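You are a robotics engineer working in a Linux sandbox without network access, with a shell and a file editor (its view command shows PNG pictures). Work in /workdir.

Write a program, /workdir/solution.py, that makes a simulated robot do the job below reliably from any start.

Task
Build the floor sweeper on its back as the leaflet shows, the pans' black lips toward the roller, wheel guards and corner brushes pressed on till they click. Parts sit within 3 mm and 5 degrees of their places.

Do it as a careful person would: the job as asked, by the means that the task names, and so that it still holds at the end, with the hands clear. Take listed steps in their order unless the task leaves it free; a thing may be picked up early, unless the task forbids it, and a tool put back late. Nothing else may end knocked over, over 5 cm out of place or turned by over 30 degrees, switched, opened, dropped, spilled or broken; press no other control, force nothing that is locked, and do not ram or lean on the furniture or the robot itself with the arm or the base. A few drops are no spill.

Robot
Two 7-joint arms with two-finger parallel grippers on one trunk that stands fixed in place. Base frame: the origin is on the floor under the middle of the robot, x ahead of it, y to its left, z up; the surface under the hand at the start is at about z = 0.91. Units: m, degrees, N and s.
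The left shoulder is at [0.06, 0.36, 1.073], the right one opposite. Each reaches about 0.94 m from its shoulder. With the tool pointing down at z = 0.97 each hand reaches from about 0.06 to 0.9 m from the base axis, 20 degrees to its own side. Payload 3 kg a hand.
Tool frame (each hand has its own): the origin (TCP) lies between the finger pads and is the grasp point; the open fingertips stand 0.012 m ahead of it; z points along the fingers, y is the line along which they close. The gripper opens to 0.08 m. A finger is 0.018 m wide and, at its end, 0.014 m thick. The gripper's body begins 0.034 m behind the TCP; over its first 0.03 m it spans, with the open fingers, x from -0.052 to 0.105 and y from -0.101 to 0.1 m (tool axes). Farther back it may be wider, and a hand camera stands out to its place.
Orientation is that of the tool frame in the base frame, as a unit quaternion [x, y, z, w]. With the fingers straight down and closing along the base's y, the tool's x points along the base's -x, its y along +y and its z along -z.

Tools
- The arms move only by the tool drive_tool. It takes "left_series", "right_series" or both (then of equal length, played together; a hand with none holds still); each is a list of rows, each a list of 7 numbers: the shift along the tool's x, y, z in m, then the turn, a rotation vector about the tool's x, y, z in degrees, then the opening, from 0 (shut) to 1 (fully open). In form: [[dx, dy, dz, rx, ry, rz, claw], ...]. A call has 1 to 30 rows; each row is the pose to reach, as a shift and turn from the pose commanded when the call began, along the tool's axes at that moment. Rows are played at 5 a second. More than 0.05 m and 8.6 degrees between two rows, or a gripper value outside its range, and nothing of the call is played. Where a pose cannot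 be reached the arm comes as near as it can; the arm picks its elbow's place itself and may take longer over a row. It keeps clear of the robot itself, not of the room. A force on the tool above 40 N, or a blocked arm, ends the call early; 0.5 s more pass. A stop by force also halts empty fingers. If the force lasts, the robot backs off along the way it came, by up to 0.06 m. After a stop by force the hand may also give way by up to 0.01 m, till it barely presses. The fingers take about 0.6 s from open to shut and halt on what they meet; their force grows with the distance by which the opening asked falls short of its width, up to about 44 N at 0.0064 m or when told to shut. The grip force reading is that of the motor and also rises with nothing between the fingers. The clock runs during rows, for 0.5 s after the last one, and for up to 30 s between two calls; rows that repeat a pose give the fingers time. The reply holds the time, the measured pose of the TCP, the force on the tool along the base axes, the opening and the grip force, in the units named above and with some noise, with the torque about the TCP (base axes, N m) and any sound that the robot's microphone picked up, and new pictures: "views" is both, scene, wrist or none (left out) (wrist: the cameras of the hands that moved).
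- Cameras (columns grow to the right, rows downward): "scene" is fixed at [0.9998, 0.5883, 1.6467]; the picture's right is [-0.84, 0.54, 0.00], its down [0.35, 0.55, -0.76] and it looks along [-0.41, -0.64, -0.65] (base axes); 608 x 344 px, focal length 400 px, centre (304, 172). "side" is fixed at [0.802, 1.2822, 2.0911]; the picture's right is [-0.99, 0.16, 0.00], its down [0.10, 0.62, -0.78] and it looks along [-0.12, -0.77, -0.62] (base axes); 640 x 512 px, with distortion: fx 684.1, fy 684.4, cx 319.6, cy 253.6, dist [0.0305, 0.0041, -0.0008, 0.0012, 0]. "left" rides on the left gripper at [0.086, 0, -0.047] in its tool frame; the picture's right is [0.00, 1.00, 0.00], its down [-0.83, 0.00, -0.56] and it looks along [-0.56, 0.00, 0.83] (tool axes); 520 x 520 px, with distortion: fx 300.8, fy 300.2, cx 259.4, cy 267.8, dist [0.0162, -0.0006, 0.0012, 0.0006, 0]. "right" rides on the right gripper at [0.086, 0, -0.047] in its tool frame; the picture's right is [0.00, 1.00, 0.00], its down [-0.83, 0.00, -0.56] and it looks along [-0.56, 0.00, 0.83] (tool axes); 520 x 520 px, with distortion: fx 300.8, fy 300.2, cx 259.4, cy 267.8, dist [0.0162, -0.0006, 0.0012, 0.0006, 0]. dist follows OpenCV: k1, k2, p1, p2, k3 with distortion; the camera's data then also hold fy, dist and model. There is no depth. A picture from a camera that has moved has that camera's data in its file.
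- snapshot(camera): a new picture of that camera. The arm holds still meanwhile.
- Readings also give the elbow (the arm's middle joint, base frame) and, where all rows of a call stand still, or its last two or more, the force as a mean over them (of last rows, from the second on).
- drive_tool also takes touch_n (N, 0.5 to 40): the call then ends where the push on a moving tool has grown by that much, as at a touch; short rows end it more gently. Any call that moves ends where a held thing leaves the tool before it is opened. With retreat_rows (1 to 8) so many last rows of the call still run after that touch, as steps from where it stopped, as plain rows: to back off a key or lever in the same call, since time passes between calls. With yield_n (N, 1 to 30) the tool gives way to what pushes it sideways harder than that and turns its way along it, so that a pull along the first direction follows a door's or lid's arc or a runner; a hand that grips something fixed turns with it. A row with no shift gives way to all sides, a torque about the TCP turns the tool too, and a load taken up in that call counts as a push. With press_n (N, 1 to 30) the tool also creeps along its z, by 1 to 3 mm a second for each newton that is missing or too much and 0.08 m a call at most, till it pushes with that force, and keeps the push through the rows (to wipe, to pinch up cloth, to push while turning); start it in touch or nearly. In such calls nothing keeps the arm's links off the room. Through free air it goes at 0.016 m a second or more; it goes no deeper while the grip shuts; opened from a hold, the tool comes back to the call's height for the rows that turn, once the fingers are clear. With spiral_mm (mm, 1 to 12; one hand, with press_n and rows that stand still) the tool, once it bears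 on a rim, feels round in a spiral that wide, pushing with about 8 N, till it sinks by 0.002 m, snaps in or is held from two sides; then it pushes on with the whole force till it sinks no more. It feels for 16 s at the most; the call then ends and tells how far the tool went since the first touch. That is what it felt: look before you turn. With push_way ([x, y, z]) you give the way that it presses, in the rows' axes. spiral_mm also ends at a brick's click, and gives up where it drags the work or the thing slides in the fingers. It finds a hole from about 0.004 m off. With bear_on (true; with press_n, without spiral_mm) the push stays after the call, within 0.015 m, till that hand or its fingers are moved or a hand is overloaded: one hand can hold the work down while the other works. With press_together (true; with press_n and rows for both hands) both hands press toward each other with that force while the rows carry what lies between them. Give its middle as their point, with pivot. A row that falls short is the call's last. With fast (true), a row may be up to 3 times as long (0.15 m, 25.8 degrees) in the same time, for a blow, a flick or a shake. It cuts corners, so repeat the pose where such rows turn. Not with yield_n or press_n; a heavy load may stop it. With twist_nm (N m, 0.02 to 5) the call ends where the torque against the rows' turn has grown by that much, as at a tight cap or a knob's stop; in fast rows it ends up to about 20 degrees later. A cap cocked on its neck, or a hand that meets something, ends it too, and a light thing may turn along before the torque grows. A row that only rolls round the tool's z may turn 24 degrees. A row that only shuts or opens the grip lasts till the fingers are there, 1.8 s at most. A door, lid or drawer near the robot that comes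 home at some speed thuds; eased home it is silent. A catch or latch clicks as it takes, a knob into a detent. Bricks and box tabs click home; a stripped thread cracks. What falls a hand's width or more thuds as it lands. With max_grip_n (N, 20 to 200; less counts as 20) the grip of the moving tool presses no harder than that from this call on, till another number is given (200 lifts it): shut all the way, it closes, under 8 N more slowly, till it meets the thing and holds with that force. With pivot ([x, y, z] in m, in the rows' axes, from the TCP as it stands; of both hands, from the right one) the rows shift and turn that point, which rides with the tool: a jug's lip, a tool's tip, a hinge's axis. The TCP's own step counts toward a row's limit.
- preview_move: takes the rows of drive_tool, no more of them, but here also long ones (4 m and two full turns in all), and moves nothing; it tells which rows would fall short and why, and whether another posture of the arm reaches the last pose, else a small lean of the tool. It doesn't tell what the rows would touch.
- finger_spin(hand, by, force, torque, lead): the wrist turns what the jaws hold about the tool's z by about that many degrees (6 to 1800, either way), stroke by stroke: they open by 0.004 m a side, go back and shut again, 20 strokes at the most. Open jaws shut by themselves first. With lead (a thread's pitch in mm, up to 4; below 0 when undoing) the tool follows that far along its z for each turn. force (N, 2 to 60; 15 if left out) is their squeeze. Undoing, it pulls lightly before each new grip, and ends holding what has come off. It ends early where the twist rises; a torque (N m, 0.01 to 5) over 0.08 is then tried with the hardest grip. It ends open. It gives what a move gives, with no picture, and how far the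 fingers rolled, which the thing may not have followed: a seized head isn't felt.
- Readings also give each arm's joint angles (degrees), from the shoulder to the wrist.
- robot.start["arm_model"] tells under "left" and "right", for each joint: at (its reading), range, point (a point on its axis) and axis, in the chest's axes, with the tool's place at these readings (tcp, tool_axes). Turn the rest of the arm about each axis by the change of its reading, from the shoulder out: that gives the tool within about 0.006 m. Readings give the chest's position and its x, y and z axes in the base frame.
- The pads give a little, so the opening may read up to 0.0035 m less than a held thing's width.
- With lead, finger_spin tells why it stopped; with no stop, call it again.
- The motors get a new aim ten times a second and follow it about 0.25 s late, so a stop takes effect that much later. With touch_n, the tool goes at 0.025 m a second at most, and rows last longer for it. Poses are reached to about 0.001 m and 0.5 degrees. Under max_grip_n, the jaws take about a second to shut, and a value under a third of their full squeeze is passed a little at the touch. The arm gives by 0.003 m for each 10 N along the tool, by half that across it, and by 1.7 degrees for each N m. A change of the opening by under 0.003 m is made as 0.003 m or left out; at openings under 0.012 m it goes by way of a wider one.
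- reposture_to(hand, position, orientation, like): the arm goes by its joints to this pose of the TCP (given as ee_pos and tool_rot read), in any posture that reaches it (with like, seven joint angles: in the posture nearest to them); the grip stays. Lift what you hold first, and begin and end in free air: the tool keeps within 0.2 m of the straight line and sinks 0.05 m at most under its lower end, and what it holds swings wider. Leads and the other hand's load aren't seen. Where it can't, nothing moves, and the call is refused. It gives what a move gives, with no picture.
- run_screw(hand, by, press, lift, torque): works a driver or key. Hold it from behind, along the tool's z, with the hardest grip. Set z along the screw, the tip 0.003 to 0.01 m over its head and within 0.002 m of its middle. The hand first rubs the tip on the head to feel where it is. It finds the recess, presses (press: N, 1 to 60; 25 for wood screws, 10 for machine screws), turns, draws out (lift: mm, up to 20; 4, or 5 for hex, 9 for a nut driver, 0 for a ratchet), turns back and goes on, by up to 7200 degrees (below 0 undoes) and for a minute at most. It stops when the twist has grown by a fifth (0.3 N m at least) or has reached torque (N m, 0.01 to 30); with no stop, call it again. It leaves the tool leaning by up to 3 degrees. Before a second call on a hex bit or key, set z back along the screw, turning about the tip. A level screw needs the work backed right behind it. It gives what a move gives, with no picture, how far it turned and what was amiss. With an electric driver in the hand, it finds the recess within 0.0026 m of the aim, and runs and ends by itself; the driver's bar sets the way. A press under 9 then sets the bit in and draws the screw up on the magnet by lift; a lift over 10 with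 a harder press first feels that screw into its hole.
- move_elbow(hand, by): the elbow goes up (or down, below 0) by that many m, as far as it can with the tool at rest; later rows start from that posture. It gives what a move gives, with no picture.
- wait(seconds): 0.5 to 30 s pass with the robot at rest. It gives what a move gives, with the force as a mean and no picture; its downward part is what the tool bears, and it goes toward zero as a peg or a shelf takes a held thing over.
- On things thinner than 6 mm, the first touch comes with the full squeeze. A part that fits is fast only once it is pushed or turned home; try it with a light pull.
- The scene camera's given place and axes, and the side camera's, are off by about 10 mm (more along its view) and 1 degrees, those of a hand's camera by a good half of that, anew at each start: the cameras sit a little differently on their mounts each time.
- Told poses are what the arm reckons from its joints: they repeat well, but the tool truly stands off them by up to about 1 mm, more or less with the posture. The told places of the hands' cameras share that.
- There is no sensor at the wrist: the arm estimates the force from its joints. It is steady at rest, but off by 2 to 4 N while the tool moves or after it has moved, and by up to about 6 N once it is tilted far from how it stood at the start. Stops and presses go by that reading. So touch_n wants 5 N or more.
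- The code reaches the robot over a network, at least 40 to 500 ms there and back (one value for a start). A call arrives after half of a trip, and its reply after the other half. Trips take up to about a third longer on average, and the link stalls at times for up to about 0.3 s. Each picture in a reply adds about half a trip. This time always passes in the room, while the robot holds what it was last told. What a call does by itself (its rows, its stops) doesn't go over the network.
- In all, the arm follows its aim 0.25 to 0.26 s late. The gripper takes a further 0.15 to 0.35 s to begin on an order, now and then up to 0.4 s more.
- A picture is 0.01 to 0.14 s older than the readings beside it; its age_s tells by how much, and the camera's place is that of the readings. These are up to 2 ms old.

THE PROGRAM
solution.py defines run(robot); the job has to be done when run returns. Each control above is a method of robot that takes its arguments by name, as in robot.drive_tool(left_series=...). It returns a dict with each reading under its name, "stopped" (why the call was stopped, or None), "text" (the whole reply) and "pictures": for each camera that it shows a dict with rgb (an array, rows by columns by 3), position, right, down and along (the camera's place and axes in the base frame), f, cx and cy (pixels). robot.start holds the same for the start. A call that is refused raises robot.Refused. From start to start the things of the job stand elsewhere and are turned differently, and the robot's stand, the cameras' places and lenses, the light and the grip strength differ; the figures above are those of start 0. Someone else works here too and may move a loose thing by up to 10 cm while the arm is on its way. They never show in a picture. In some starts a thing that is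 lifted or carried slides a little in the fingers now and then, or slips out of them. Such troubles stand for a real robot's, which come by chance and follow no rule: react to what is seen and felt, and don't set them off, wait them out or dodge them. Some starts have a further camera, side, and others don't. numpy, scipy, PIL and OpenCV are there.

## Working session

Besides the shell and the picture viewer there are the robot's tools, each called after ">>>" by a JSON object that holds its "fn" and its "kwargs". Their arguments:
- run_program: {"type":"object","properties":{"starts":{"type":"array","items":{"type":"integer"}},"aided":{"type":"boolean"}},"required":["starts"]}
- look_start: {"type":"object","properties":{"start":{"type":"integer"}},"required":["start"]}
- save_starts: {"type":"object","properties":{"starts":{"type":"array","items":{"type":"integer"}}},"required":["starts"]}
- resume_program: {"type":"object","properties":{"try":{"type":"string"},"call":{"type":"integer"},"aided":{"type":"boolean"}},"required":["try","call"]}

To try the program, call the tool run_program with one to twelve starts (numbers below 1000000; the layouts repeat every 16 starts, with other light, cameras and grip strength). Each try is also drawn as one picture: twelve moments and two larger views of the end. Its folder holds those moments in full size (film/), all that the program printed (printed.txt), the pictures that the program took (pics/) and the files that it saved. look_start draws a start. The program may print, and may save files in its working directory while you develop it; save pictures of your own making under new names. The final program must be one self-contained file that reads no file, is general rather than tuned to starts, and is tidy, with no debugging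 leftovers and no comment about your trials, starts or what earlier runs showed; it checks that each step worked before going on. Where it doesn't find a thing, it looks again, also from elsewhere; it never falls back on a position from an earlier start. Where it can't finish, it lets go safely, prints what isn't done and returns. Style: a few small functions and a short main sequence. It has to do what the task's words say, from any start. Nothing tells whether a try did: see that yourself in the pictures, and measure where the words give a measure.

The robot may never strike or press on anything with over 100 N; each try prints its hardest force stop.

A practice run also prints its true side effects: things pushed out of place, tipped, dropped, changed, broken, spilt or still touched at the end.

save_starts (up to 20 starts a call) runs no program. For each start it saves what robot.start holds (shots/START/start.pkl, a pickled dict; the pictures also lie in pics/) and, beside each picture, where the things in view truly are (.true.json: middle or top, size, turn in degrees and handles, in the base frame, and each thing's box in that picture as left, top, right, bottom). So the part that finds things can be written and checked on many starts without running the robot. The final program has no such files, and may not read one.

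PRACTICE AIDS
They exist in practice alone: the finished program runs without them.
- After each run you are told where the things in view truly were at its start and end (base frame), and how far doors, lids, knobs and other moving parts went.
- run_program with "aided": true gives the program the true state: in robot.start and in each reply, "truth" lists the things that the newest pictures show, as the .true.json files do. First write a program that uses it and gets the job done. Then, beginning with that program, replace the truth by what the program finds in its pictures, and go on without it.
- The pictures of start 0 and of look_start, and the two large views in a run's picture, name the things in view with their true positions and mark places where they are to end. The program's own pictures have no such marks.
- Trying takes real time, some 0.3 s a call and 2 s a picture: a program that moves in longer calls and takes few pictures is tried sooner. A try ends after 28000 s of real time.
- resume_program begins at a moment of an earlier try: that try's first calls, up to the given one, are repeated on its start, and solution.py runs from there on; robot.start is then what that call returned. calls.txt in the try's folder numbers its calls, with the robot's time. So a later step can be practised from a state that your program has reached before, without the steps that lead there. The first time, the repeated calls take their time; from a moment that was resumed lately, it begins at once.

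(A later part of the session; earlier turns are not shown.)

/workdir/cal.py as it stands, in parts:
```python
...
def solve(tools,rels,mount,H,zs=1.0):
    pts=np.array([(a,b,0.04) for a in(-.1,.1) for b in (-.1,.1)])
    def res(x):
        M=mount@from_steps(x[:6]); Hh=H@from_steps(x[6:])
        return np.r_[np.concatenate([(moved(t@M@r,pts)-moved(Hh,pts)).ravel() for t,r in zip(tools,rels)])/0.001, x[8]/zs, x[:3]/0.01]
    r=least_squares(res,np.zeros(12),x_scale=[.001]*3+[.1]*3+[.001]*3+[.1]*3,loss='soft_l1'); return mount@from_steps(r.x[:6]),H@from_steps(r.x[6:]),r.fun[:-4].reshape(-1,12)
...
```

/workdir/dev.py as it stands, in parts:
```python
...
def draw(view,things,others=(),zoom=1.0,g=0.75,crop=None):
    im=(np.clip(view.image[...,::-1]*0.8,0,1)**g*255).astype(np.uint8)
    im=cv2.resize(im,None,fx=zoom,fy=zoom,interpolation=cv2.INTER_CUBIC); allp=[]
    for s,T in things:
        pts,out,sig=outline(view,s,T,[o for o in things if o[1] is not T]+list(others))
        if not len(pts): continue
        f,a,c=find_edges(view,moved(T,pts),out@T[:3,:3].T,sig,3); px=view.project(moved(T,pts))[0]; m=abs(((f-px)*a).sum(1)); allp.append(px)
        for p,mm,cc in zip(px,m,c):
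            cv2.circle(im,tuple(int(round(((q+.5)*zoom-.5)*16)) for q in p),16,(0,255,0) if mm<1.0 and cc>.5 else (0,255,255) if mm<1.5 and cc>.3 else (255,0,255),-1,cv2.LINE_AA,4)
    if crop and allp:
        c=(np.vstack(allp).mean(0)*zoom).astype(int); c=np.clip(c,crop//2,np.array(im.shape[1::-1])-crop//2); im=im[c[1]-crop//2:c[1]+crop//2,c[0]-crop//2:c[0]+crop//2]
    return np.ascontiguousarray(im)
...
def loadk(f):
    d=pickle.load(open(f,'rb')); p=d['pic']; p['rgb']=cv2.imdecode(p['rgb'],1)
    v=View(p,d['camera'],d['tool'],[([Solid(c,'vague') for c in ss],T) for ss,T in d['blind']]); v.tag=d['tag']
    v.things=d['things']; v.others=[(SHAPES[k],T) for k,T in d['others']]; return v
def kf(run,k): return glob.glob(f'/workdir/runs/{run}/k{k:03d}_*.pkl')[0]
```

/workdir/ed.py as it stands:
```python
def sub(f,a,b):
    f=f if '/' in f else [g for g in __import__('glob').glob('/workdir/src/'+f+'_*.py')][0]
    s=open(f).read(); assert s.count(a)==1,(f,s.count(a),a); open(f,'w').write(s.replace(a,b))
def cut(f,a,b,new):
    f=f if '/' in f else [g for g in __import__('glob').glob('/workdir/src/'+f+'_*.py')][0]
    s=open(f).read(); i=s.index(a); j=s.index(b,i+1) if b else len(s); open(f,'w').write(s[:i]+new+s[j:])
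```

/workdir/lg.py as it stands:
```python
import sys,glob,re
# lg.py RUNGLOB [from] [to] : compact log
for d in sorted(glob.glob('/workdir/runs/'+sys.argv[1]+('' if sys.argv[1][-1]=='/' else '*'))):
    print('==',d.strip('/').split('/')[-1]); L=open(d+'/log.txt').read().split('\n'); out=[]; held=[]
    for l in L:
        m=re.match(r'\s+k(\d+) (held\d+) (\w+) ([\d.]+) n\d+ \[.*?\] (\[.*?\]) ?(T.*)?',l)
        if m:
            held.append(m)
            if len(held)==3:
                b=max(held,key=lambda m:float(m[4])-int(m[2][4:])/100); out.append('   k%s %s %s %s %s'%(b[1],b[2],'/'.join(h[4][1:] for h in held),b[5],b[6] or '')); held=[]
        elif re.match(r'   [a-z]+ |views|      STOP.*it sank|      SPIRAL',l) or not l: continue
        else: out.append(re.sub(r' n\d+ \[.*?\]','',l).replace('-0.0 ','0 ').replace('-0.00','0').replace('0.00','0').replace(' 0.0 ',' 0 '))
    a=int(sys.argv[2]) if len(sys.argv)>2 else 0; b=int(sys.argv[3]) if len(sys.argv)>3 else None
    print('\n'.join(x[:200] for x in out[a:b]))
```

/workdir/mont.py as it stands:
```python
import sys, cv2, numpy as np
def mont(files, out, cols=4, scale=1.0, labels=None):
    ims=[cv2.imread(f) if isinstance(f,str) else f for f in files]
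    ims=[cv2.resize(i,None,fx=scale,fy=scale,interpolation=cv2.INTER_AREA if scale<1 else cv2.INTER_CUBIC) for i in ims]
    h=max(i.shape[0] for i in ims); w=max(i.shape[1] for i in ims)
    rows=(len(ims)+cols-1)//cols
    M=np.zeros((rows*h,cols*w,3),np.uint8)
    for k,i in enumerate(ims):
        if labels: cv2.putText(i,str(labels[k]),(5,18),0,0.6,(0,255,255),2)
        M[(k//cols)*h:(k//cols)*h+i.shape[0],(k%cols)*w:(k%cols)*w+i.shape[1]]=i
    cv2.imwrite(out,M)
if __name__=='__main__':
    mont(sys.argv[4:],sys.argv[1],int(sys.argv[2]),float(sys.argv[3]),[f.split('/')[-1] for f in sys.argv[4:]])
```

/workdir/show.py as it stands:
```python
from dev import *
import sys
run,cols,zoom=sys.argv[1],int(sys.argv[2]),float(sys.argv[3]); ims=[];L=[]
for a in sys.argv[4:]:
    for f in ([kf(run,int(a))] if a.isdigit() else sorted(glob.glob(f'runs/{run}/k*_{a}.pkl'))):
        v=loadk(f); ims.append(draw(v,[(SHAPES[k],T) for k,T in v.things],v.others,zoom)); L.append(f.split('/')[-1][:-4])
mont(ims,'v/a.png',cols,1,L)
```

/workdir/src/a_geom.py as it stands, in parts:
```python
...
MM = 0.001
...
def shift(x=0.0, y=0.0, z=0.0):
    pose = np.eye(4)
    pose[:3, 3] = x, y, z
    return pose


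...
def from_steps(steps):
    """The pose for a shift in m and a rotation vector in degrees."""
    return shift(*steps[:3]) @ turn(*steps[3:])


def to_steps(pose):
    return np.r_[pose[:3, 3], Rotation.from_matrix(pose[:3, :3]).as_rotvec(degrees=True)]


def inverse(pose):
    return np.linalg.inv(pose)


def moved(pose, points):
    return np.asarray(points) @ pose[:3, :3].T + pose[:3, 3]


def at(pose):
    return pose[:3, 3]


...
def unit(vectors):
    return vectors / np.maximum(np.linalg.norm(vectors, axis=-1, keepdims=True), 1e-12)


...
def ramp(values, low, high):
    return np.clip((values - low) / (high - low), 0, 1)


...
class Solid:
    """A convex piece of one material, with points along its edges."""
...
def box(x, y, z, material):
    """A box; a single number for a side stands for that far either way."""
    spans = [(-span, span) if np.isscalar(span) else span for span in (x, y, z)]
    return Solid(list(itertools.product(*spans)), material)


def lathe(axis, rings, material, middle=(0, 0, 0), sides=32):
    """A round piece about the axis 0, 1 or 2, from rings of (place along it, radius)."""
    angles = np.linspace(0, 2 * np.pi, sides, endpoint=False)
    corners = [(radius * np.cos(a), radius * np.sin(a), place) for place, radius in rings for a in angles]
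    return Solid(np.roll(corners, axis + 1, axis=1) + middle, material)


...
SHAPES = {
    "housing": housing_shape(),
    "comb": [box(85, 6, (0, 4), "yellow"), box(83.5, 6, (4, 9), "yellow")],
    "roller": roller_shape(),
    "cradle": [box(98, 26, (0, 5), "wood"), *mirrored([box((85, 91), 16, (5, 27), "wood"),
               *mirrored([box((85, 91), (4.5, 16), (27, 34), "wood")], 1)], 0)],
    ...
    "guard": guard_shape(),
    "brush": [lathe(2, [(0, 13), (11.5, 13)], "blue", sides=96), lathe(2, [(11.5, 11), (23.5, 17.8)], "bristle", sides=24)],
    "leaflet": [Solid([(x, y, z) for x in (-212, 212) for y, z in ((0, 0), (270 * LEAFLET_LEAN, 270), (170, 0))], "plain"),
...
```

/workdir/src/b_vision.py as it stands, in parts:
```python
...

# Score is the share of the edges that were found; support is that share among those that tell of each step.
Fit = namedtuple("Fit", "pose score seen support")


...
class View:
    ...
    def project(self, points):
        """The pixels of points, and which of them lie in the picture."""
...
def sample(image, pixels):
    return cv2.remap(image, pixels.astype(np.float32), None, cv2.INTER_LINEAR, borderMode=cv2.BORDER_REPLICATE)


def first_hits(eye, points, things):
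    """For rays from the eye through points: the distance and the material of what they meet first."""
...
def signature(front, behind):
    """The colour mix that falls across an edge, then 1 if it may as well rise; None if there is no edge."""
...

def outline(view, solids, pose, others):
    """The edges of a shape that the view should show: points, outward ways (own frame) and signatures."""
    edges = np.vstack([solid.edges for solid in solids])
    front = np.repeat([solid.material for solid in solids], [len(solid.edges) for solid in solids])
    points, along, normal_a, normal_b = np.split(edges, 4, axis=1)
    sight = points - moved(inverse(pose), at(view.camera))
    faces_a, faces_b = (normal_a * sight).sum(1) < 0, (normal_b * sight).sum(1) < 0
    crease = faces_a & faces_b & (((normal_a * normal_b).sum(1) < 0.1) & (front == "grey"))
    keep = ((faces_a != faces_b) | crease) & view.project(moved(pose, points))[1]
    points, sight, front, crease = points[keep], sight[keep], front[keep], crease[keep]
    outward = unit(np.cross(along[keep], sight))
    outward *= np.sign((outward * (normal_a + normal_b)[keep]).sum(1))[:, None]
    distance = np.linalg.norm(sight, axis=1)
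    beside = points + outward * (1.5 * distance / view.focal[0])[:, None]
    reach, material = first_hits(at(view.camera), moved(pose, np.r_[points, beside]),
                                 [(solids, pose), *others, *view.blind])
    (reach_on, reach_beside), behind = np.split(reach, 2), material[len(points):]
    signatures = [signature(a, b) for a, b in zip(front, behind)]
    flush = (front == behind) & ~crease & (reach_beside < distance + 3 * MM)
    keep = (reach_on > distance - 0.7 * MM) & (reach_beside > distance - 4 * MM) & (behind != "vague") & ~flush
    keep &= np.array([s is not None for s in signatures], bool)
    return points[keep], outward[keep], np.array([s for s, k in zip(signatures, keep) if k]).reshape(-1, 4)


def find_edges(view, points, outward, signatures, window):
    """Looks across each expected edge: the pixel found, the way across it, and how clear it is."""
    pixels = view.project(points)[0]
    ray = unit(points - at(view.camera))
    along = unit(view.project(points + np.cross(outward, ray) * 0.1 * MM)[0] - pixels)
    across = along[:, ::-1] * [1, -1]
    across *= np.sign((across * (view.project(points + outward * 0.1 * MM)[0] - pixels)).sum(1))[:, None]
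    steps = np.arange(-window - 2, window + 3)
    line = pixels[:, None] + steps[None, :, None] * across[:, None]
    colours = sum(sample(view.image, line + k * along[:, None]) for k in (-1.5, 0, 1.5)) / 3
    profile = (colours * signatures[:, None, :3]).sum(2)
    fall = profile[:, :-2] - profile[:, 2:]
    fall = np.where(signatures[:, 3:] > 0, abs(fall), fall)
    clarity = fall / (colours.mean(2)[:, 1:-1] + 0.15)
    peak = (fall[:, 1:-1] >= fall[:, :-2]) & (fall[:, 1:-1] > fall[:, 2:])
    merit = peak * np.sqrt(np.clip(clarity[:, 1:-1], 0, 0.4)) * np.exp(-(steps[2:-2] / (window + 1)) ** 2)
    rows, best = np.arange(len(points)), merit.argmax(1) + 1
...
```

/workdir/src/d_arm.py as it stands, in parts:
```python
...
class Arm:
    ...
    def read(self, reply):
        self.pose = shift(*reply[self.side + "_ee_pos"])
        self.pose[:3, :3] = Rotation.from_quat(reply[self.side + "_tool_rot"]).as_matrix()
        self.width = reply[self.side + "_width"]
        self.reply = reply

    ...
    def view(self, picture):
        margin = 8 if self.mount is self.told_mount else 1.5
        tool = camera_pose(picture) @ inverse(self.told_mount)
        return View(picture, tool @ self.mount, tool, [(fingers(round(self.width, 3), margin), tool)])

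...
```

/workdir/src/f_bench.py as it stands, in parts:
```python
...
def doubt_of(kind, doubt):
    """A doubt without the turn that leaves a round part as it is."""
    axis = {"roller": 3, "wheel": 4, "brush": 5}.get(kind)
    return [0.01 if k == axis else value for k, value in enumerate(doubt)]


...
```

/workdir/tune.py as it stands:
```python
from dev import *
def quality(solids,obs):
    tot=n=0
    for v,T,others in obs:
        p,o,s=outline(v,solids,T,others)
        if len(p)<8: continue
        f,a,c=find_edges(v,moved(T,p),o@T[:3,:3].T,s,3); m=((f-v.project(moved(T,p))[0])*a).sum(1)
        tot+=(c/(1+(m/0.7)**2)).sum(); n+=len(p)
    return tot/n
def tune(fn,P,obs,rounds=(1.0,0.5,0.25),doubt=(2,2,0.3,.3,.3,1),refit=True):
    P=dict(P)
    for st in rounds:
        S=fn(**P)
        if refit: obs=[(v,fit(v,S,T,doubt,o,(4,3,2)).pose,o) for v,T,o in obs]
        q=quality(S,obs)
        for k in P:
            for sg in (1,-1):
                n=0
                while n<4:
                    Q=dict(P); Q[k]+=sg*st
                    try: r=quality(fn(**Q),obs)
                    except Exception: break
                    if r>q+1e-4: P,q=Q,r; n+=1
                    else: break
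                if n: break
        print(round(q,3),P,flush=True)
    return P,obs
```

```bash
cd /workdir && python3 - <<'E'
from ed import *
sub('a','''[lathe(2, [(0, 13), (11.5, 13)], "blue", sides=96), lathe(2, [(11.5, 11), (23.5, 17.8)], "bristle", sides=24)]''','''[lathe(2, [(0, 13), (9.5, 13)], "blue", sides=72), lathe(2, [(9.5, 11.2), (21, 18), (23, 9)], "bristle")]''')
sub('a','''[box(85, 6, (0, 4), "yellow"), box(83.5, 6, (4, 9), "yellow")],''','''[box(85, 6, (0, 4.5), "yellow"),
             Solid([(x, side * y, z) for x in (-83.7, 83.7) for y, z in ((6, 4.5), (3.8, 9)) for side in (1, -1)], "yellow")],''')
sub('b','''# Score is the share of the edges that were found; support is that share among those that tell of each step.
Fit = namedtuple("Fit", "pose score seen support")
''','''# Edges in a shape's own frame: points on them, their ways along and outward, and their signatures.
Outline = namedtuple("Outline", "points along outward signatures")
Fit = namedtuple("Fit", "pose score")
''')
cut('b','def outline(',None,'''def outline(view, solids, pose, others):
    """The edges of a shape that the view should show."""
    edges = np.vstack([solid.edges for solid in solids])
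    front = np.repeat([solid.material for solid in solids], [len(solid.edges) for solid in solids])
    points, along, normal_a, normal_b = np.split(edges, 4, axis=1)
    sight = points - moved(inverse(pose), at(view.camera))
    faces_a, faces_b = (normal_a * sight).sum(1) < 0, (normal_b * sight).sum(1) < 0
    crease = faces_a & faces_b & (((normal_a * normal_b).sum(1) < 0.1) & (front == "grey"))
    keep = ((faces_a != faces_b) | crease) & view.project(moved(pose, points))[1]
    points, along, sight, front, crease = points[keep], along[keep], sight[keep], front[keep], crease[keep]
    outward = unit(np.cross(along, sight))
    outward *= np.sign((outward * (normal_a + normal_b)[keep]).sum(1))[:, None]
    distance = np.linalg.norm(sight, axis=1)
    beside = points + outward * (1.5 * distance / view.focal[0])[:, None]
    reach, material = first_hits(at(view.camera), moved(pose, np.r_[points, beside]),
                                 [(solids, pose), *others, *view.blind])
    (reach_on, reach_beside), behind = np.split(reach, 2), material[len(points):]
    signatures = [signature(a, b) for a, b in zip(front, behind)]
    flush = (front == behind) & ~crease & (reach_beside < distance + 3 * MM)
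    keep = (reach_on > distance - 0.7 * MM) & (reach_beside > distance - 4 * MM) & (behind != "vague") & ~flush
    keep &= np.array([s is not None for s in signatures], bool)
    return Outline(points[keep], along[keep], outward[keep], np.array([s for s, k in zip(signatures, keep) if k]).reshape(-1, 4))


def in_picture(view, edges, pose):
    """The pixels of edges at a pose, and the ways along them and out across them."""
    pixels, ahead, beside = (view.project(moved(pose, edges.points + way * 0.1 * MM))[0] for way in (0, edges.along, edges.outward))
    along = unit(ahead - pixels)
    across = along[:, ::-1] * [1, -1]
    return pixels, along, across * np.sign((across * (beside - pixels)).sum(1))[:, None]


def contrast(inner, outer, signatures):
    """How far the colour falls from inside an edge to outside it, in the way that is expected there."""
    fall = ((inner - outer) * signatures[..., :3]).sum(-1)
    return np.where(signatures[..., 3] > 0, abs(fall), fall)


def share(found, edges):
    """The share of the edges that were found, where those along y weigh as much as all others."""
    weights = np.c_[edges.along[:, 1] ** 2, 1 - edges.along[:, 1] ** 2]
    return np.sqrt(((found @ weights + 0.15) / (weights.sum(0) + 0.5)).prod(-1))


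def find_edges(view, edges, pose, window):
    """Looks across each expected edge: the pixel found, the way across it, and how clear it is."""
    pixels, along, across = in_picture(view, edges, pose)
    steps = np.arange(-window - 2, window + 3)
    line = pixels[:, None] + steps[None, :, None] * across[:, None]
    colours = sum(sample(view.image, line + k * along[:, None]) for k in (-1.5, 0, 1.5)) / 3
    fall = contrast(colours[:, :-2], colours[:, 2:], edges.signatures[:, None])
    clarity = fall / (colours.mean(2)[:, 1:-1] + 0.15)
    peak = (fall[:, 1:-1] >= fall[:, :-2]) & (fall[:, 1:-1] > fall[:, 2:])
    merit = peak * np.sqrt(np.clip(clarity[:, 1:-1], 0, 0.4)) * np.exp(-(steps[2:-2] / (window + 1)) ** 2)
    rows, best = np.arange(len(pixels)), merit.argmax(1) + 1
    before, top, after = fall[rows, best - 1], fall[rows, best], fall[rows, best + 1]
    offset = steps[best + 1] + np.clip(0.5 * (before - after) / np.minimum(before - 2 * top + after, -1e-6), -1, 1)
    return pixels + offset[:, None] * across, across, ramp(clarity[rows, best], 0.02, 0.08) * (merit.max(1) > 0)


def fit(view, solids, guess, doubt, others=(), windows=(12, 8, 5, 3, 2)):
    """Fits a shape to the view's edges. Doubt is the guess's, in mm and degrees along its own axes."""
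    pose, doubt = guess, np.r_[np.array(doubt[:3]) * MM, doubt[3:]]
    for window in windows:
        edges = outline(view, solids, pose, others)
        if len(edges.points) < 8:
            return Fit(guess, 0.0)
        found, across, clarity = find_edges(view, edges, pose, window)
        for scale in (window, window / 2, window / 4, window / 4):
            relative = inverse(view.camera) @ pose
            local = moved(relative, edges.points)
            miss = ((found - view.project(moved(pose, edges.points))[0]) * across).sum(1)
            pull = np.c_[across, -(across * local[:, :2]).sum(1) / local[:, 2]] * view.focal[0] / local[:, 2:]
            pull = pull @ relative[:3, :3]
            slopes = np.c_[pull, np.radians(np.cross(edges.points, pull))]
            weight = clarity / (1 + (miss / scale) ** 2) ** 2 / (1 + scale)
            normal = slopes.T @ (slopes * weight[:, None]) + np.diag(doubt ** -2)
            back = to_steps(inverse(pose) @ guess) / doubt ** 2
            pose = pose @ from_steps(np.linalg.solve(normal, slopes.T @ (weight * miss) + back))
    return Fit(pose, share(clarity * (abs(miss) < 1.5), edges))


def grid(x=(0,), y=(0,), z=(0,), roll=(0,), pitch=(0,), yaw=(0,)):
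    """All poses that these shifts in mm and turns in degrees combine to."""
    steps = np.array(list(itertools.product(x, y, z, roll, pitch, yaw)), float)
    poses = np.tile(np.eye(4), (len(steps), 1, 1))
    poses[:, :3, :3], poses[:, :3, 3] = Rotation.from_rotvec(steps[:, 3:], degrees=True).as_matrix(), steps[:, :3] * MM
    return poses


def hunt(view, solids, guess, trials, doubt, others=(), count=3):
    """Fits a shape from those of many trial poses round a guess at which the view shows most of its edges."""
    edges = outline(view, solids, guess, others)
    if len(edges.points) < 8:
        return Fit(guess, 0.0)
    edges = Outline(*(rows[::len(rows) // 150 + 1] for rows in edges))
    across = in_picture(view, edges, guess)[2]
    pixels, inside = view.project(edges.points @ trials[:, :3, :3].swapaxes(1, 2) + trials[:, None, :3, 3])
    inner, outer = (sample(view.image, pixels + side * across) for side in (-2, 2))
    merits = share(inside * ramp(contrast(inner, outer, edges.signatures) / (inner + outer + 0.3).mean(2), 0.015, 0.06), edges)
    fits = []
    for _ in range(count):
        best = merits.argmax()
        fits.append(fit(view, solids, trials[best], doubt, others, (5, 3, 2)))
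        merits[(((pixels - pixels[best]) * across).sum(2) ** 2).mean(1) < 9] = 0
    return max(fits, key=lambda found: found.score)
''')
s=open('dev.py').read()
s=s.replace("pts,out,sig=outline(view,s,T,[o for o in things if o[1] is not T]+list(others))","E=outline(view,s,T,[o for o in things if o[1] is not T]+list(others)); pts=E.points").replace("find_edges(view,moved(T,pts),out@T[:3,:3].T,sig,3)","find_edges(view,E,T,3)")
open('dev.py','w').write(s)
s=open('tune.py').read()
s=s.replace("p,o,s=outline(v,solids,T,others)","E=outline(v,solids,T,others); p=E.points").replace("find_edges(v,moved(T,p),o@T[:3,:3].T,s,3)","find_edges(v,E,T,3)")
open('tune.py','w').write(s)
E
cat > ds.py <<'E'
from dev import *
import re
def episodes(runs):
    """lists of (run,k,kind,true centre) for the held0 views of each grip"""
    for run in runs:
        ep=[]
        for l in open(f'runs/{run}/log.txt'):
            if l.startswith('plan') and ep: yield ep; ep=[]
            m=re.match(r'\s+k(\d+) held0 (\w+) .*T\[(.*)\]',l)
            if m: ep.append((run,int(m[1]),m[2],np.array(m[3].split(),float)))
        if ep: yield ep
MID = dict(comb=4.5, roller=0, pan=24, wheel=0, guard=7, brush=12, housing=24.5, rack=18)
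E
cat > t6.py <<'E'
from ds import *
import sys
SL=grid(z=np.arange(-3,17,1.))
PV=grid(x=np.arange(-6,7,1.5),z=np.arange(-3,13,1.5),pitch=np.arange(-15,16,1.))
for ep in episodes(sys.argv[1:]):
    held=None
    for run,k,kind,T in ep[:3]:
        v=loadk(kf(run,k)); P=v.things[0][1]; true=moved(P,T*MM+(0,0,MID[kind]*MM))
        if held is None: held=inverse(v.tool)@P
        g=v.tool@held; S=SHAPES[kind]; t0=time.time()
        F=[fit(v,S,g,doubt_of(kind,(1,1,.2,.2,.05,.4)),v.others,(6,4,3,2)),
           hunt(v,S,g,np.array([shift(z=-z*MM)@g for z in np.arange(-3,17,1.)]),doubt_of(kind,(.5,1,1,.2,.05,.4)),v.others,2),
           hunt(v,S,g,v.tool@(PV if kind!='wheel' else grid(x=np.arange(-6,7,1.5),z=np.arange(-3,13,1.5)))@held,doubt_of(kind,(1.5,1,1.5,.2,1.5,.4)),v.others,3)]
        err=lambda f:((true-moved(f.pose,(0,0,MID[kind]*MM)))@f.pose[:3,:3]*1000).round().astype(int)
        print(run[4:],k,kind,*['%.2f%s'%(f.score,err(f)) for f in F],'p%.1f'%to_steps(inverse(g)@F[2].pose)[4],'%.1fs'%(time.time()-t0),flush=True)
E
python3 t6.py 015_start5 015_start11 > v/o1.txt & python3 t6.py 015_start3 015_start6 > v/o2.txt; wait; cat v/o1.txt v/o2.txt | sed 's/start//; s/\[ */[/g; s/  */ /g' | pr -2 -t -w 170
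```

```text
5 27 roller 0.48[-1 -2 -1] 0.47[-1 -2 -1] 0.43[2 -2 -4] p-2.9 0.3s		     11 152 brush 0.66[0 0 0] 0.70[0 0 0] 0.77[1 0 -1] p-4.4 0.2s
5 30 roller 0.45[0 -1 0] 0.59[0 -1 2] 0.59[-2 -1 2] p2.0 0.3s			     11 159 brush 0.65[-2 0 0] 0.65[-2 0 0] 0.69[1 0 -3] p-3.4 0.2s
5 37 pan 0.75[0 1 0] 0.74[0 1 0] 0.75[0 1 0] p0.3 0.6s				     11 162 brush 0.67[-1 0 1] 0.68[-1 0 1] 0.76[-3 0 2] p3.3 0.2s
5 40 pan 0.74[1 2 0] 0.29[0 2 0] 0.76[1 2 -1] p-0.2 0.6s			     11 169 brush 0.64[-2 0 1] 0.65[-2 0 1] 0.71[-2 0 1] p8.8 0.3s
5 44 pan 0.25[4 1 1] 0.20[4 1 2] 0.71[5 1 1] p-8.9 0.5s				     11 172 brush 0.62[-2 0 2] 0.64[-2 0 2] 0.71[-2 0 2] p8.5 0.3s
5 59 pan 0.70[0 1 0] 0.70[0 1 0] 0.83[0 1 0] p0.7 0.5s				     3 27 comb 0.96[1 -1 0] 0.96[1 -1 -2] 0.93[0 -1 11] p8.8 0.2s
5 62 pan 0.56[0 1 1] 0.59[0 1 0] 0.84[0 1 1] p0.9 0.5s				     3 30 comb 0.93[0 -1 0] 0.96[0 -1 -3] 0.96[-6 -1 0] p2.1 0.2s
5 69 pan 0.84[0 2 1] 0.84[0 2 1] 0.84[0 2 0] p1.6 0.4s				     3 37 roller 0.76[3 0 0] 0.81[3 0 0] 0.81[3 0 0] p0.1 0.2s
5 72 pan 0.57[-1 0 1] 0.63[0 0 1] 0.70[-2 0 1] p-0.1 0.5s			     3 40 roller 0.78[2 0 0] 0.82[2 0 0] 0.74[5 0 1] p-0.9 0.3s
5 79 wheel 0.71[3 -1 -1] 0.81[3 -1 0] 0.85[2 -1 0] p0.0 0.2s			     3 47 pan 0.84[0 -1 1] 0.84[0 -1 1] 0.85[0 -1 1] p0.1 0.7s
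5 82 wheel 0.72[3 -1 -1] 0.71[3 -1 -1] 0.79[2 -1 0] p0.0 0.2s			     3 50 pan 0.83[0 0 1] 0.84[0 0 1] 0.84[0 0 1] p-0.0 0.5s
5 89 wheel 0.21[3 -1 -12] 0.87[3 -1 -1] 0.89[2 0 0] p-0.0 0.2s			     3 69 wheel 0.63[1 -1 -1] 0.91[1 -1 0] 0.85[0 -1 0] p0.0 0.2s
5 92 wheel 0.24[2 -1 -12] 0.73[2 -1 -1] 0.70[1 -1 0] p-0.0 0.2s			     3 72 wheel 0.69[1 -1 -2] 0.76[0 -1 -1] 0.69[-1 -1 0] p-0.0 0.2s
5 96 wheel 0.07[2 -1 -11] 0.74[3 -1 -1] 0.71[2 -1 0] p0.0 0.2s			     3 79 wheel 0.76[0 -1 -1] 0.76[0 -1 0] 0.76[-1 -1 0] p0.0 0.2s
5 111 wheel 0.51[1 -1 -2] 0.56[1 -1 2] 0.54[-5 -1 3] p0.0 0.2s			     3 82 wheel 0.67[0 -1 -1] 0.73[0 -1 -1] 0.64[1 -1 -2] p-0.0 0.2s
5 114 wheel 0.20[1 1 -9] 0.35[1 0 -3] 0.51[0 1 -1] p0.0 0.2s			     3 89 wheel 0.81[1 -1 -1] 0.84[1 -1 0] 0.83[1 -1 -1] p-0.0 0.2s
5 118 wheel 0.31[1 1 -8] 0.50[2 1 -3] 0.61[-3 1 4] p0.0 0.2s			     3 92 wheel 0.75[1 -1 -1] 0.73[1 -1 -1] 0.72[0 -1 0] p0.0 0.3s
5 125 wheel 0.79[2 0 -2] 0.79[2 0 -2] 0.83[1 0 0] p-0.0 0.2s			     3 96 wheel 0.17[0 -1 -5] 0.72[0 -1 0] 0.71[-1 -1 0] p-0.0 0.3s
5 128 wheel 0.69[3 0 -2] 0.72[3 0 -1] 0.75[2 0 0] p-0.0 0.3s			     3 111 wheel 0.85[0 0 0] 0.85[0 0 0] 0.84[0 0 0] p-0.0 0.2s
5 135 wheel 0.81[-3 1 -2] 0.87[-3 1 -2] 0.83[-3 1 -2] p0.0 0.2s			     3 114 wheel 0.75[0 0 0] 0.75[0 0 0] 0.73[0 0 0] p-0.0 0.2s
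5 138 wheel 0.80[-2 0 -2] 0.80[-2 0 -2] 0.80[-2 0 -2] p-0.0 0.2s		     3 121 wheel 0.78[0 0 0] 0.78[0 0 0] 0.78[0 0 0] p0.0 0.2s
5 145 wheel 0.44[-4 -2 -3] 0.49[-3 -2 -6] 0.64[0 -2 1] p0.0 0.2s		     3 124 wheel 0.89[0 0 0] 0.89[0 0 0] 0.87[0 0 0] p0.0 0.2s
5 148 wheel 0.27[-5 -2 -4] 0.30[-4 -2 -5] 0.54[1 -1 3] p-0.0 0.3s		     3 131 guard 0.71[0 -1 0] 0.86[0 -1 0] 0.86[0 -1 0] p0.1 0.3s
5 155 guard 0.80[-1 1 -1] 0.80[-1 1 -1] 0.80[-1 1 -1] p0.2 0.4s			     3 134 guard 0.56[0 -1 0] 0.56[0 -1 0] 0.73[-3 -1 0] p7.0 0.4s
5 158 guard 0.74[0 1 -1] 0.72[0 1 -1] 0.73[0 1 -1] p0.5 0.4s			     3 141 guard 0.53[0 -1 0] 0.64[0 -1 0] 0.87[0 -1 0] p0.0 0.3s
5 165 guard 0.89[0 1 0] 0.87[0 1 0] 0.86[0 1 0] p-0.0 0.4s			     3 144 guard 0.66[-1 -1 0] 0.45[-1 -1 0] 0.67[-5 -2 0] p6.9 0.4s
5 168 guard 0.65[0 0 -1] 0.65[0 0 -1] 0.65[-6 0 -1] p-0.9 0.4s			     3 151 brush 0.63[-1 -1 0] 0.63[-1 -1 0] 0.58[3 -1 -3] p0.4 0.3s
5 175 brush 0.72[-2 0 -2] 0.74[-2 0 -2] 0.76[-4 0 -4] p1.7 0.3s			     3 154 brush 0.61[-2 0 0] 0.60[-2 0 0] 0.60[1 0 -3] p0.6 0.3s
5 178 brush 0.68[-2 0 -2] 0.70[-2 0 -2] 0.71[-3 0 -3] p3.2 0.3s			     3 161 brush 0.64[-1 -1 0] 0.65[-1 -1 0] 0.75[1 -1 -3] p-2.6 0.3s
5 185 brush 0.71[-3 0 -1] 0.70[-3 0 -1] 0.75[-5 0 -3] p1.7 0.2s			     3 164 brush 0.57[-2 -1 1] 0.56[-2 -1 1] 0.58[0 -1 -1] p-3.6 0.2s
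5 188 brush 0.65[-2 0 -1] 0.67[-2 0 -1] 0.76[-2 0 -1] p5.2 0.3s			     3 171 brush 0.71[-1 1 0] 0.74[-1 1 0] 0.79[-3 1 1] p6.6 0.2s
5 195 brush 0.74[-1 0 -2] 0.75[-1 0 -2] 0.81[-7 0 2] p12.5 0.3s			     3 174 brush 0.65[-1 -1 0] 0.66[-1 -1 0] 0.67[-4 -1 3] p3.5 0.3s
5 198 brush 0.78[0 0 -2] 0.79[0 0 -2] 0.80[-6 0 3] p10.4 0.3s			     6 22 comb 0.17[-1 -1 1] 0.91[-1 -1 -1] 0.84[3 -1 1] p-1.0 0.3s
5 205 brush 0.71[1 1 0] 0.72[1 1 0] 0.83[0 1 -1] p4.4 0.3s			     6 25 comb 0.19[-1 0 -2] 0.83[-1 0 -1] 0.87[-2 0 -4] p0.7 0.3s
5 208 brush 0.69[0 0 0] 0.69[0 0 0] 0.70[5 0 4] p-1.8 0.3s			     6 32 roller 0.73[-3 0 -1] 0.73[-3 0 -1] 0.68[2 0 -1] p-1.2 0.3s
11 27 comb 0.77[1 0 0] 0.63[1 -1 5] 0.85[5 0 -1] p-1.8 0.3s			     6 35 roller 0.84[-2 0 0] 0.84[-2 0 0] 0.82[3 0 0] p-1.0 0.3s
11 30 comb 0.71[2 0 1] 0.19[2 0 -1] 0.85[1 0 -2] p-1.6 0.4s			     6 42 pan 0.67[1 -1 -4] 0.68[1 0 -3] 0.69[2 -1 6] p3.7 0.4s
11 37 roller 0.58[0 0 0] 0.57[0 0 0] 0.57[0 0 0] p-0.0 0.3s			     6 45 pan 0.44[-1 -2 -3] 0.57[-1 -1 -2] 0.50[-2 -2 -4] p1.1 0.5s
11 40 roller 0.82[0 0 0] 0.79[0 0 0] 0.81[0 0 0] p-0.3 0.4s			     6 52 pan 0.91[1 0 0] 0.91[1 0 0] 0.91[1 0 0] p0.2 0.4s
11 47 pan 0.94[0 1 1] 0.94[0 1 1] 0.94[0 1 1] p0.0 0.5s				     6 55 pan 0.89[1 1 1] 0.91[1 1 1] 0.85[1 1 1] p0.3 0.5s
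11 50 pan 0.85[0 0 1] 0.85[0 0 1] 0.86[0 0 1] p0.3 0.5s				     6 62 wheel 0.25[1 0 -10] 0.87[1 0 0] 0.87[0 0 0] p-0.0 0.2s
11 57 pan 0.82[1 1 1] 0.83[1 1 2] 0.83[1 1 1] p0.4 0.4s				     6 65 wheel 0.24[2 0 -11] 0.74[1 0 -1] 0.74[1 0 -1] p0.0 0.2s
11 60 pan 0.88[0 1 0] 0.88[0 1 0] 0.87[0 1 0] p-0.1 0.5s			     6 69 wheel 0.27[2 -1 -11] 0.74[1 -1 -1] 0.74[1 -1 -1] p0.0 0.2s
11 67 wheel 0.79[1 1 0] 0.79[1 1 0] 0.79[1 1 0] p0.0 0.2s			     6 84 wheel 0.76[0 1 2] 0.95[0 1 1] 0.95[0 1 1] p0.0 0.2s
11 70 wheel 0.69[0 -1 -1] 0.74[0 -1 -2] 0.71[0 -1 -1] p0.0 0.2s			     6 87 wheel 0.66[0 0 2] 0.80[0 0 1] 0.73[2 0 0] p0.0 0.2s
11 77 wheel 0.85[-1 0 0] 0.85[-1 0 0] 0.73[-2 0 -1] p0.0 0.2s			     6 94 wheel 0.75[0 1 -1] 0.82[0 1 -1] 0.83[0 1 -2] p0.0 0.2s
11 80 wheel 0.70[-1 0 0] 0.69[-1 0 -1] 0.71[-2 0 -1] p0.0 0.2s			     6 97 wheel 0.72[1 0 0] 0.74[1 0 0] 0.75[0 0 1] p0.0 0.2s
11 87 wheel 0.84[0 0 0] 0.84[0 0 0] 0.84[0 0 0] p0.0 0.2s			     6 104 wheel 0.79[-1 -1 1] 0.91[-1 -1 0] 0.92[0 -1 0] p0.0 0.2s
11 90 wheel 0.89[0 0 0] 0.89[0 0 0] 0.89[0 0 0] p-0.0 0.2s			     6 107 wheel 0.68[0 -1 1] 0.84[0 -1 0] 0.85[1 -1 0] p0.0 0.2s
11 97 wheel 0.24[1 0 -7] 0.83[1 0 0] 0.83[1 0 0] p-0.0 0.2s			     6 114 wheel 0.77[0 1 0] 0.81[0 1 -1] 0.80[0 1 -1] p-0.0 0.2s
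11 100 wheel 0.20[0 0 -7] 0.75[0 0 0] 0.74[0 0 0] p-0.0 0.2s			     6 117 wheel 0.82[0 1 0] 0.84[0 1 0] 0.84[0 1 0] p-0.0 0.2s
11 107 guard 0.92[0 0 0] 0.92[0 0 0] 0.92[0 0 0] p0.1 0.4s			     6 124 guard 0.42[1 -1 1] 0.66[0 -2 0] 0.64[-1 -1 -1] p-0.9 0.4s
11 110 guard 0.06[-1 1 -5] 0.63[0 1 -1] 0.56[-6 1 0] p-3.3 0.4s			     6 127 guard 0.24[2 -2 -2] 0.51[0 -2 1] 0.56[-1 -2 0] p-0.2 0.4s
11 114 guard 0.07[-2 0 -5] 0.65[-1 -1 -1] 0.53[-2 0 0] p-0.1 0.4s		     6 134 guard 0.87[-2 0 0] 0.91[-2 0 0] 0.82[-2 0 0] p0.5 0.4s
11 129 guard 0.66[-1 0 -1] 0.70[-1 0 -1] 0.83[-1 0 -1] p-0.5 0.4s		     6 137 guard 0.87[-2 0 0] 0.87[-2 0 0] 0.87[-2 0 0] p0.1 0.4s
11 132 guard 0.79[-1 -1 -1] 0.77[-1 -1 -1] 0.77[-1 -1 -1] p-0.1 0.4s		     6 144 brush 0.75[-2 0 0] 0.77[-2 0 0] 0.78[0 0 -2] p-4.0 0.2s
11 139 guard 0.86[-2 0 0] 0.83[-2 0 0] 0.85[-2 0 0] p-0.4 0.4s			     6 147 brush 0.66[-2 0 1] 0.69[-2 0 0] 0.76[-2 0 1] p1.1 0.2s
11 142 guard 0.54[0 0 0] 0.54[0 0 0] 0.59[-5 0 0] p-1.2 0.4s			     6 154 brush 0.12[2 2 2] 0.74[2 1 -2] 0.79[-1 1 0] p3.4 0.2s
11 149 brush 0.72[-1 0 -1] 0.73[-1 0 -1] 0.78[1 0 -3] p-2.5 0.2s		     6 157 brush 0.07[0 1 3] 0.77[-1 0 -1] 0.83[-2 0 0] p-1.0 0.2s
```

```bash
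cd /workdir && python3 lg.py 015_start5 | grep -v 'after housing\|gripped' | sed -n '/k172/,/k184/p' | cut -c1-150;  python3 lg.py 015_start6 | grep -v 'after housing' | sed -n '/k21 /,/k31 /p;/k41 /,/k50 /p' | cut -c1-150; grep -h 'STOP\|HEARD' runs/015_*/log.txt | sed 's/[0-9.]\+/N/g' | cut -c1-200 | sort | uniq -c; python3 show.py 015_start6 4 0.6 22 25 42 45
```

```text
   k21 pick comb 0.92 [0.3 0.9 0 | 0.03 0 0.32] T[1 0 0]
gripped comb 0.0108 31.3 [0.0 -0.3 0.1 | 0.16 -0.03 -0.04]
   k23 held6 .73/.85/.96 [-2.5 -1.0 -0.0 | 0.01 0.00 -0.12] T[ 1 -1  1]
   k27 held18 .64/.63/.94 [2.0 -0.1 -3.4 | -0.00 1.66 -0.11] T[-1 -1  1]
   k28 place housing 0.72 [-0.7 -1.0 0.1 | 0.02 0.02 -0.20] T[ 1  0 -1]
down [0.2 -0.5 -2.2 | -0.14 -0.22 0.06] [0.4, -0.1, -0.1]
   k30 after comb 1.00 [-0.8 0.8 -1.2 | 0.02 0.35 0.09] T[0 0 1]
plan roller left 8.8442 [0.0 0 0.0 | 0 -45.07 174.27] [-60.0 0 7.4 | -178.46 0 -23.49] [0.0 0 34.5 | 0 0 180]
   k31 pick roller 0.95 [-0.8 0.2 0.1 | 0 0.02 -0.06] T[2 0 0]
   k41 pick pan 0.72 [1.0 0 0.2 | 0 0.13 -0.02] T[-1  1  0]
gripped pan 072 30.9 [-0.2 -0.1 0 | -0.05 -0.16 0.06]
   k44 held18 .68/.68/.90 [-0.3 -1.3 -4.5 | 0.06 0.07 -0.13] T[1 1 1]
   k45 held0 .65/.60/.73 [-0.1 0.0 0.1 | -0.00 -0.01 -0.04] T[-1  0  1]
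   k48 place housing 0.89 [0.2 -0.5 0.1 | 0 0.06 -0.02] T[ 0  1 -1]
down [0 -0.1 35.1 | 0.07 0.03 -0.28] [0.27, 0.08, -0.19]
spiral [-1.6 -2.0 -0.8 | 1.02 0.28 0.34] 072
   k50 after pan 0.75 [0.2 0.3 1.7 | 0.84 -1.15 0.09] T[-1 -2 -2]
     23       HEARD snap
     11       STOP N stopped in row N (left hand): it sank and bears again, or is held from two sides; the commanded pose is now the measured one
      7       STOP N stopped in row N (right hand): it sank and bears again, or is held from two sides; the commanded pose is now the measured one
      1       STOP N stopped in row N (right hand): the held thing left the tool; the commanded pose is now the measured one
```

View /workdir/v/a.png

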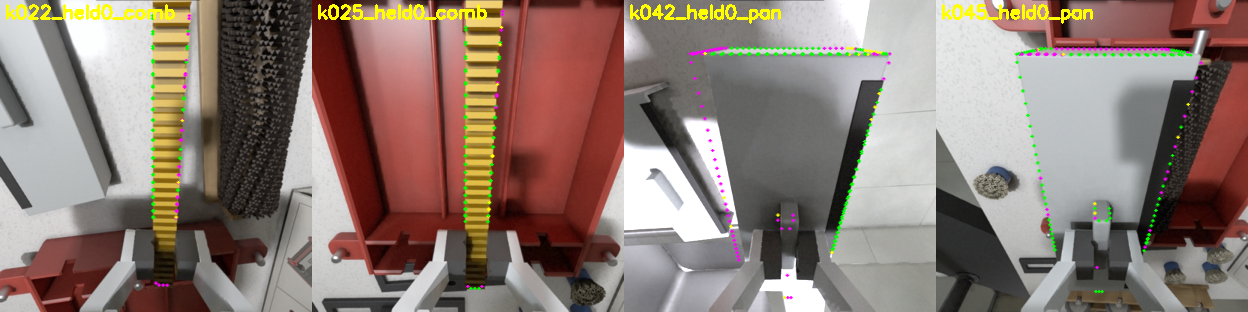

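```bash
cd /workdir && grep -n -B12 -A12 'left the tool' runs/015_start5/log.txt | grep -v 'held6\|held18' | cut -c1-170; grep -A14 'k174 ' runs/015_start5/log.txt | grep -v 'held6\|held18' | cut -c1-170; grep -c . runs/015_start5/calls.txt; sed -n 1,3p runs/015_start5/calls.txt | cut -c1-200
```

```text
   k174 pick brush 0.60 n83 [0.6 0.6 0.4 0.5] [3.2 -3.3 -0.0 | 0.02 0.00 0.00] T[-1  0 -2]
gripped brush 0.034 33.3 [0.1 -0.3 -0.2 | 0.12 -0.28 -0.03]
   k175 held0 brush 0.71 n72 [0.8 0.7 0.6 0.5] [1.5 -1.4 -0.1 | 0.00 0.00 -0.00] T[-2  0 -2]
   k178 held0 brush 0.70 n72 [0.8 0.6 0.6 0.6] [-0.4 -0.0 -0.0 | -0.00 0.00 0.00] T[-2  0 -2]
   k181 place housing 0.98 n46 [1. 1. 1. 1.] [-0.8 -0.6 -0.0 | -0.04 0.05 0.00] T[ 0  2 -1]
down [-0.0 -0.3 9.6 | 0.09 0.08 0.21] [0.15, 0.19, 0.1]
      SPIRAL ['the left tool went since the first touch: [0.0, -0.0003, -0.0024]']
spiral [-0.3 -0.1 -0.6 | -0.12 0.22 -0.92] 0.0315
   k182 after housing 0.93 n21 [0.8 1.  1.  1. ] [-0.4 1.1 -0.0 | -0.01 0.02 -0.81] T[ 0  2 -1]
   k183 after brush 0.81 n84 [0.8 0.8 0.7 0.7] [-2.2 0.7 -0.1 | 0.69 3.56 0.00] T[0 0 1]
top [0.1 0.2 -1.6 | -0.00 0.00 0.00]
452
1 1.2 s drive_tool
2 3.0 s drive_tool
3 3.5 s snapshot
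```

View /workdir/runs/015_start5/film.png

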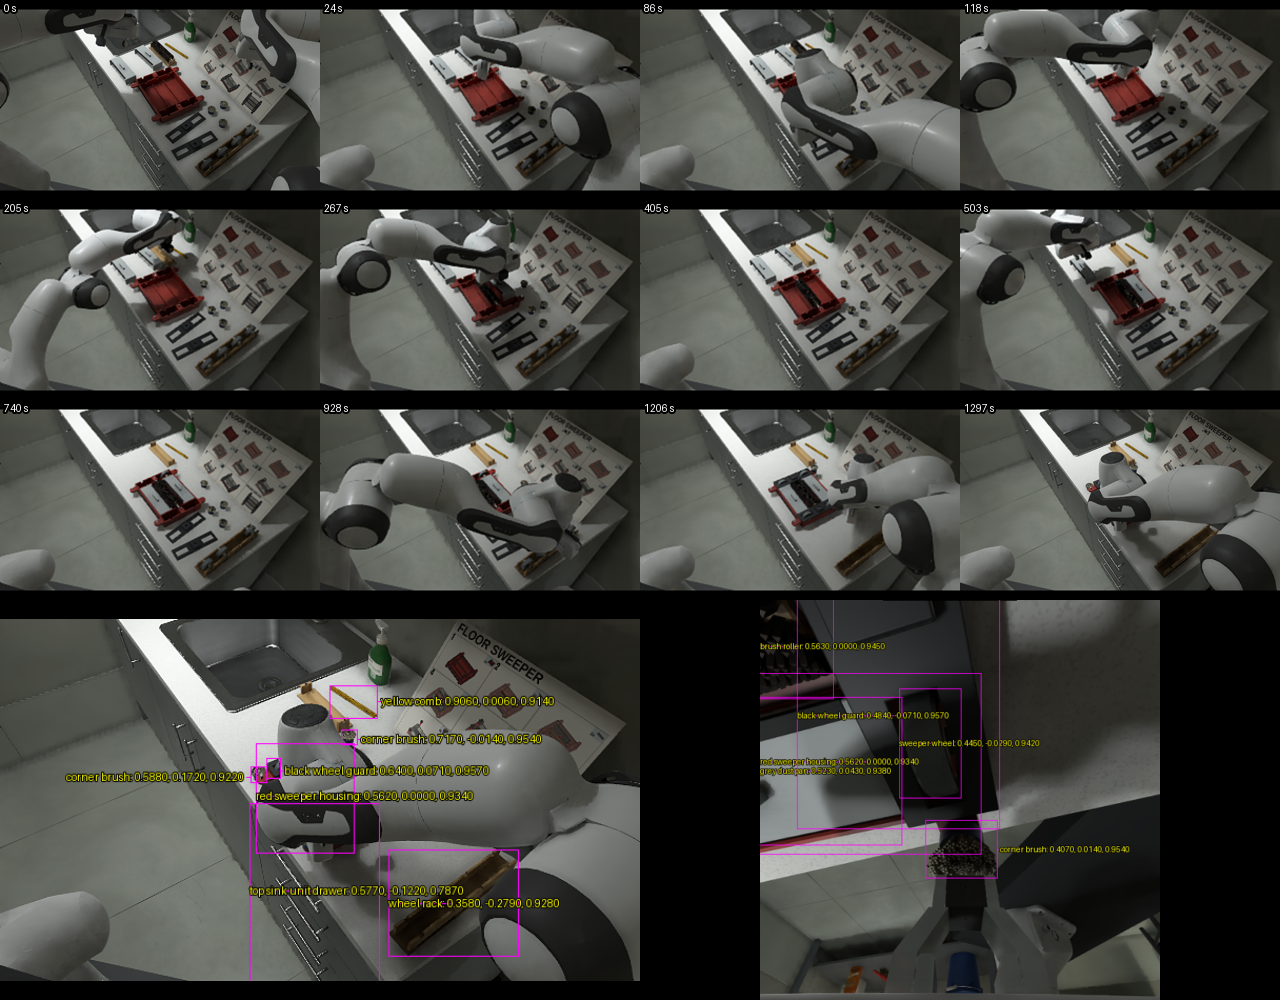

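```bash
cd /workdir && grep -l 'left the tool' runs/015*/log.txt; grep -h -B9 -A7 'left the tool' runs/015*/log.txt | grep -v 'held6\|held18' | cut -c1-170; python3 lg.py 015_start5 | grep -v 'gripped' | tail -42 | grep -v 'pressed\|HEARD' | cut -c1-140
```

```text
runs/015_start7/log.txt
   k161 held0 guard 0.63 n98 [0.5 0.7 0.6 0.5] [0.1 -0.1 0.0 | -0.02 -0.00 0.03] T[-1  0  0]
   k164 place housing 0.65 n143 [0.7 0.9 0.8 0.8] [-5.1 3.0 0.1 | 0.06 0.04 0.31] T[ 0 -1 -1]
down [0.2 -0.5 26.1 | -0.04 -0.13 -0.28] [-0.13, 0.24, -0.22]
      SPIRAL ['the right tool went since the first touch: [0.0007, 0.0011, -0.0001]']
spiral [1.2 -0.1 25.8 | -0.35 0.00 0.49] 0.0315
TROUBLE the guard does not go in [105.0 -0.4 84.8 | -179.67 -0.46 0.04] 0.0315
still held guard 0.0315
      STOP 854.1 stopped in row 9 (right hand): the held thing left the tool; the commanded pose is now the measured one
views 2 [('leaflet', '[113.3 246.0 -0.7 | -0.21 -0.37 -0.55]'), ('bottle', '[-193.4 310.6 -2.9 | -0.22 -0.37 1.45]'), ('comb', '[-0.0 0.0 4.0 | 0.00 0.00 180.00]'), ('cra
   rack 0.78/0.88(390,9) 0.49/0.65(389,-6) 0.42/0.56(390,38) 0.40/0.62(389,-38) 0.34/0.52(391,69)
   guard 0.69/0.72(244,-41) 0.60/0.67(319,-3) 0.20/0.42(243,-67) 0.17/0.35(244,-16) 0.13/0.27(319,-28) 0.12/0.27(321,22)
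   brush 0.22/0.58(71,173) 0.16/0.72(201,173) 0.13/0.58(309,180) 0.11/0.36(428,214) 0.01/0.14(226,184)
views 0 [('leaflet', '[113.3 246.0 -0.7 | -0.21 -0.37 -0.55]'), ('bottle', '[-193.4 310.6 -2.9 | -0.22 -0.37 1.45]'), ('comb', '[-0.0 0.0 4.0 | 0.00 0.00 180.00]'), ('cra
plan guard left 0.9982 [0.0 0.0 0.0 | 0.00 0.00 0.00] [0.0 0.0 19.0 | 0.00 180.00 0.00] [105.5 0.0 40.0 | 0.00 0.00 0.00]
   k167 pick guard 1.00 n200 [1. 1. 1. 1.] [-1.5 -1.5 0.8 | -0.05 0.04 0.26] T[0 1 0]
spiral [-0.3 -0.1 -0.6 | -0.12 0.22 -0.92] 0.0315
   k182 after housing 0.93 [-0.4 1.1 0 | -0.01 0.02 -0.81] T[ 0  2 -1]
   k183 after brush 0.81 [-2.2 0.7 -0.1 | 0.69 3.56 0] T[0 0 1]
top [0.1 0.2 -1.6 | 0 0 0]
plan brush left 0.9248 [0.0 0 0.0 | 0 0 -15.00] [0.0 0 13.5 | -180 0 0] [-105.0 115.0 32.0 | 0 0 -105.00]
   k184 pick brush 0.59 [1.2 -3.2 0 | 0 0.01 0] T[-1  0 -2]
   k185 held0 .71/.71/.79 [0.0 -1.3 -0.0 | 0.01 0.00 -0.00] T[-3  0 -1]
   k188 held0 .72/.72/.82 [-0.3 -0.2 -0.0 | -0.00 0.00 -0.00] T[-2  0 -1]
   k191 place housing 0.98 [-0.3 0.5 0 | -0.04 -0.03 -0.17] T[ 2  1 -1]
down [-0.3 -0.8 1.7 | 0.25 0.12 -0.05] [0.11, 0.14, 0.11]
   k192 after housing 0.96 [0.9 0.1 0 | -0.01 -0.01 0.16] T[ 1  1 -1]
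   k193 after brush 0.66 [-1.0 0.3 0.2 | 0.49 2.77 0] T[-1  1  0]
top [-0.2 -0.4 -1.6 | -0.03 0.41 0]
plan brush right 1.142 [0.0 0 0.0 | 0 0 -45.00] [0.0 0 13.5 | 0 180 0] [-105.0 -115.0 32.0 | 0 0 -105.00]
   k194 pick brush 0.52 [1.7 -4.0 0 | 0 0 0] T[ 0  1 -1]
   k195 held0 .74/.74/.85 [-0.5 1.3 -0.0 | -0.00 -0.00 0.00] T[-1  0 -2]
   k198 held0 .68/.68/.86 [0.4 0.1 0.0 | -0.00 0.00 0.00] T[ 0  0 -2]
   k201 place housing 0.88 [-2.3 2.8 0 | -0.03 0.02 0.46] T[ 2 -1 -1]
down [-0.3 -0.6 10.6 | -0.15 -0.16 -0.25] [-0.39, -0.28, -0.22]
spiral [0.1 -0.7 -1.1 | 0.95 0.23 0.10] 0.0249
   k202 after housing 0.95 [0.7 0 0 | 0 0 -0.33] T[ 2 -1 -1]
   k203 after brush 0.09 [0.2 -2.0 0.3 | 0.34 0.39 0] T[  3 -29 -32]
top [-0.4 -0.2 4.4 | 0.06 0.01 0]
plan brush right 1.014 [0.0 0 0.0 | 0 0 15.00] [0.0 0 13.5 | -180 0 0] [105.0 -115.0 32.0 | 0 0 75.00]
   k204 pick brush 0.54 [1.6 -6.3 0 | 0 0 0] T[ 1  2 -1]
   k205 held0 .68/.68/.85 [0.0 -1.6 -0.0 | 0.01 0.00 0.00] T[1 1 0]
   k208 held0 .65/.65/.70 [-0.4 -0.1 0.0 | -0.00 -0.00 0.00] T[0 0 0]
   k211 place housing 0.90 [0.7 -2.0 0 | 0 0.02 -0.20] T[ 0  0 -1]
down [-0.5 0.5 9.7 | -0.03 -0.10 0.12] [-0.28, -0.02, -0.19]
spiral [-0.2 0.7 3.1 | 0.04 0.21 0.02] 0.026
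   k212 after housing 0.76 [-0.1 -0.1 0 | 0 0 0.16] T[ 0  0 -1]
   k213 after brush 0.51 [-0.4 -0.4 -1.0 | 0.15 -1.48 0] T[0 0 2]
top [0.1 -0.1 -1.3 | -0.01 -0.09 0]
```

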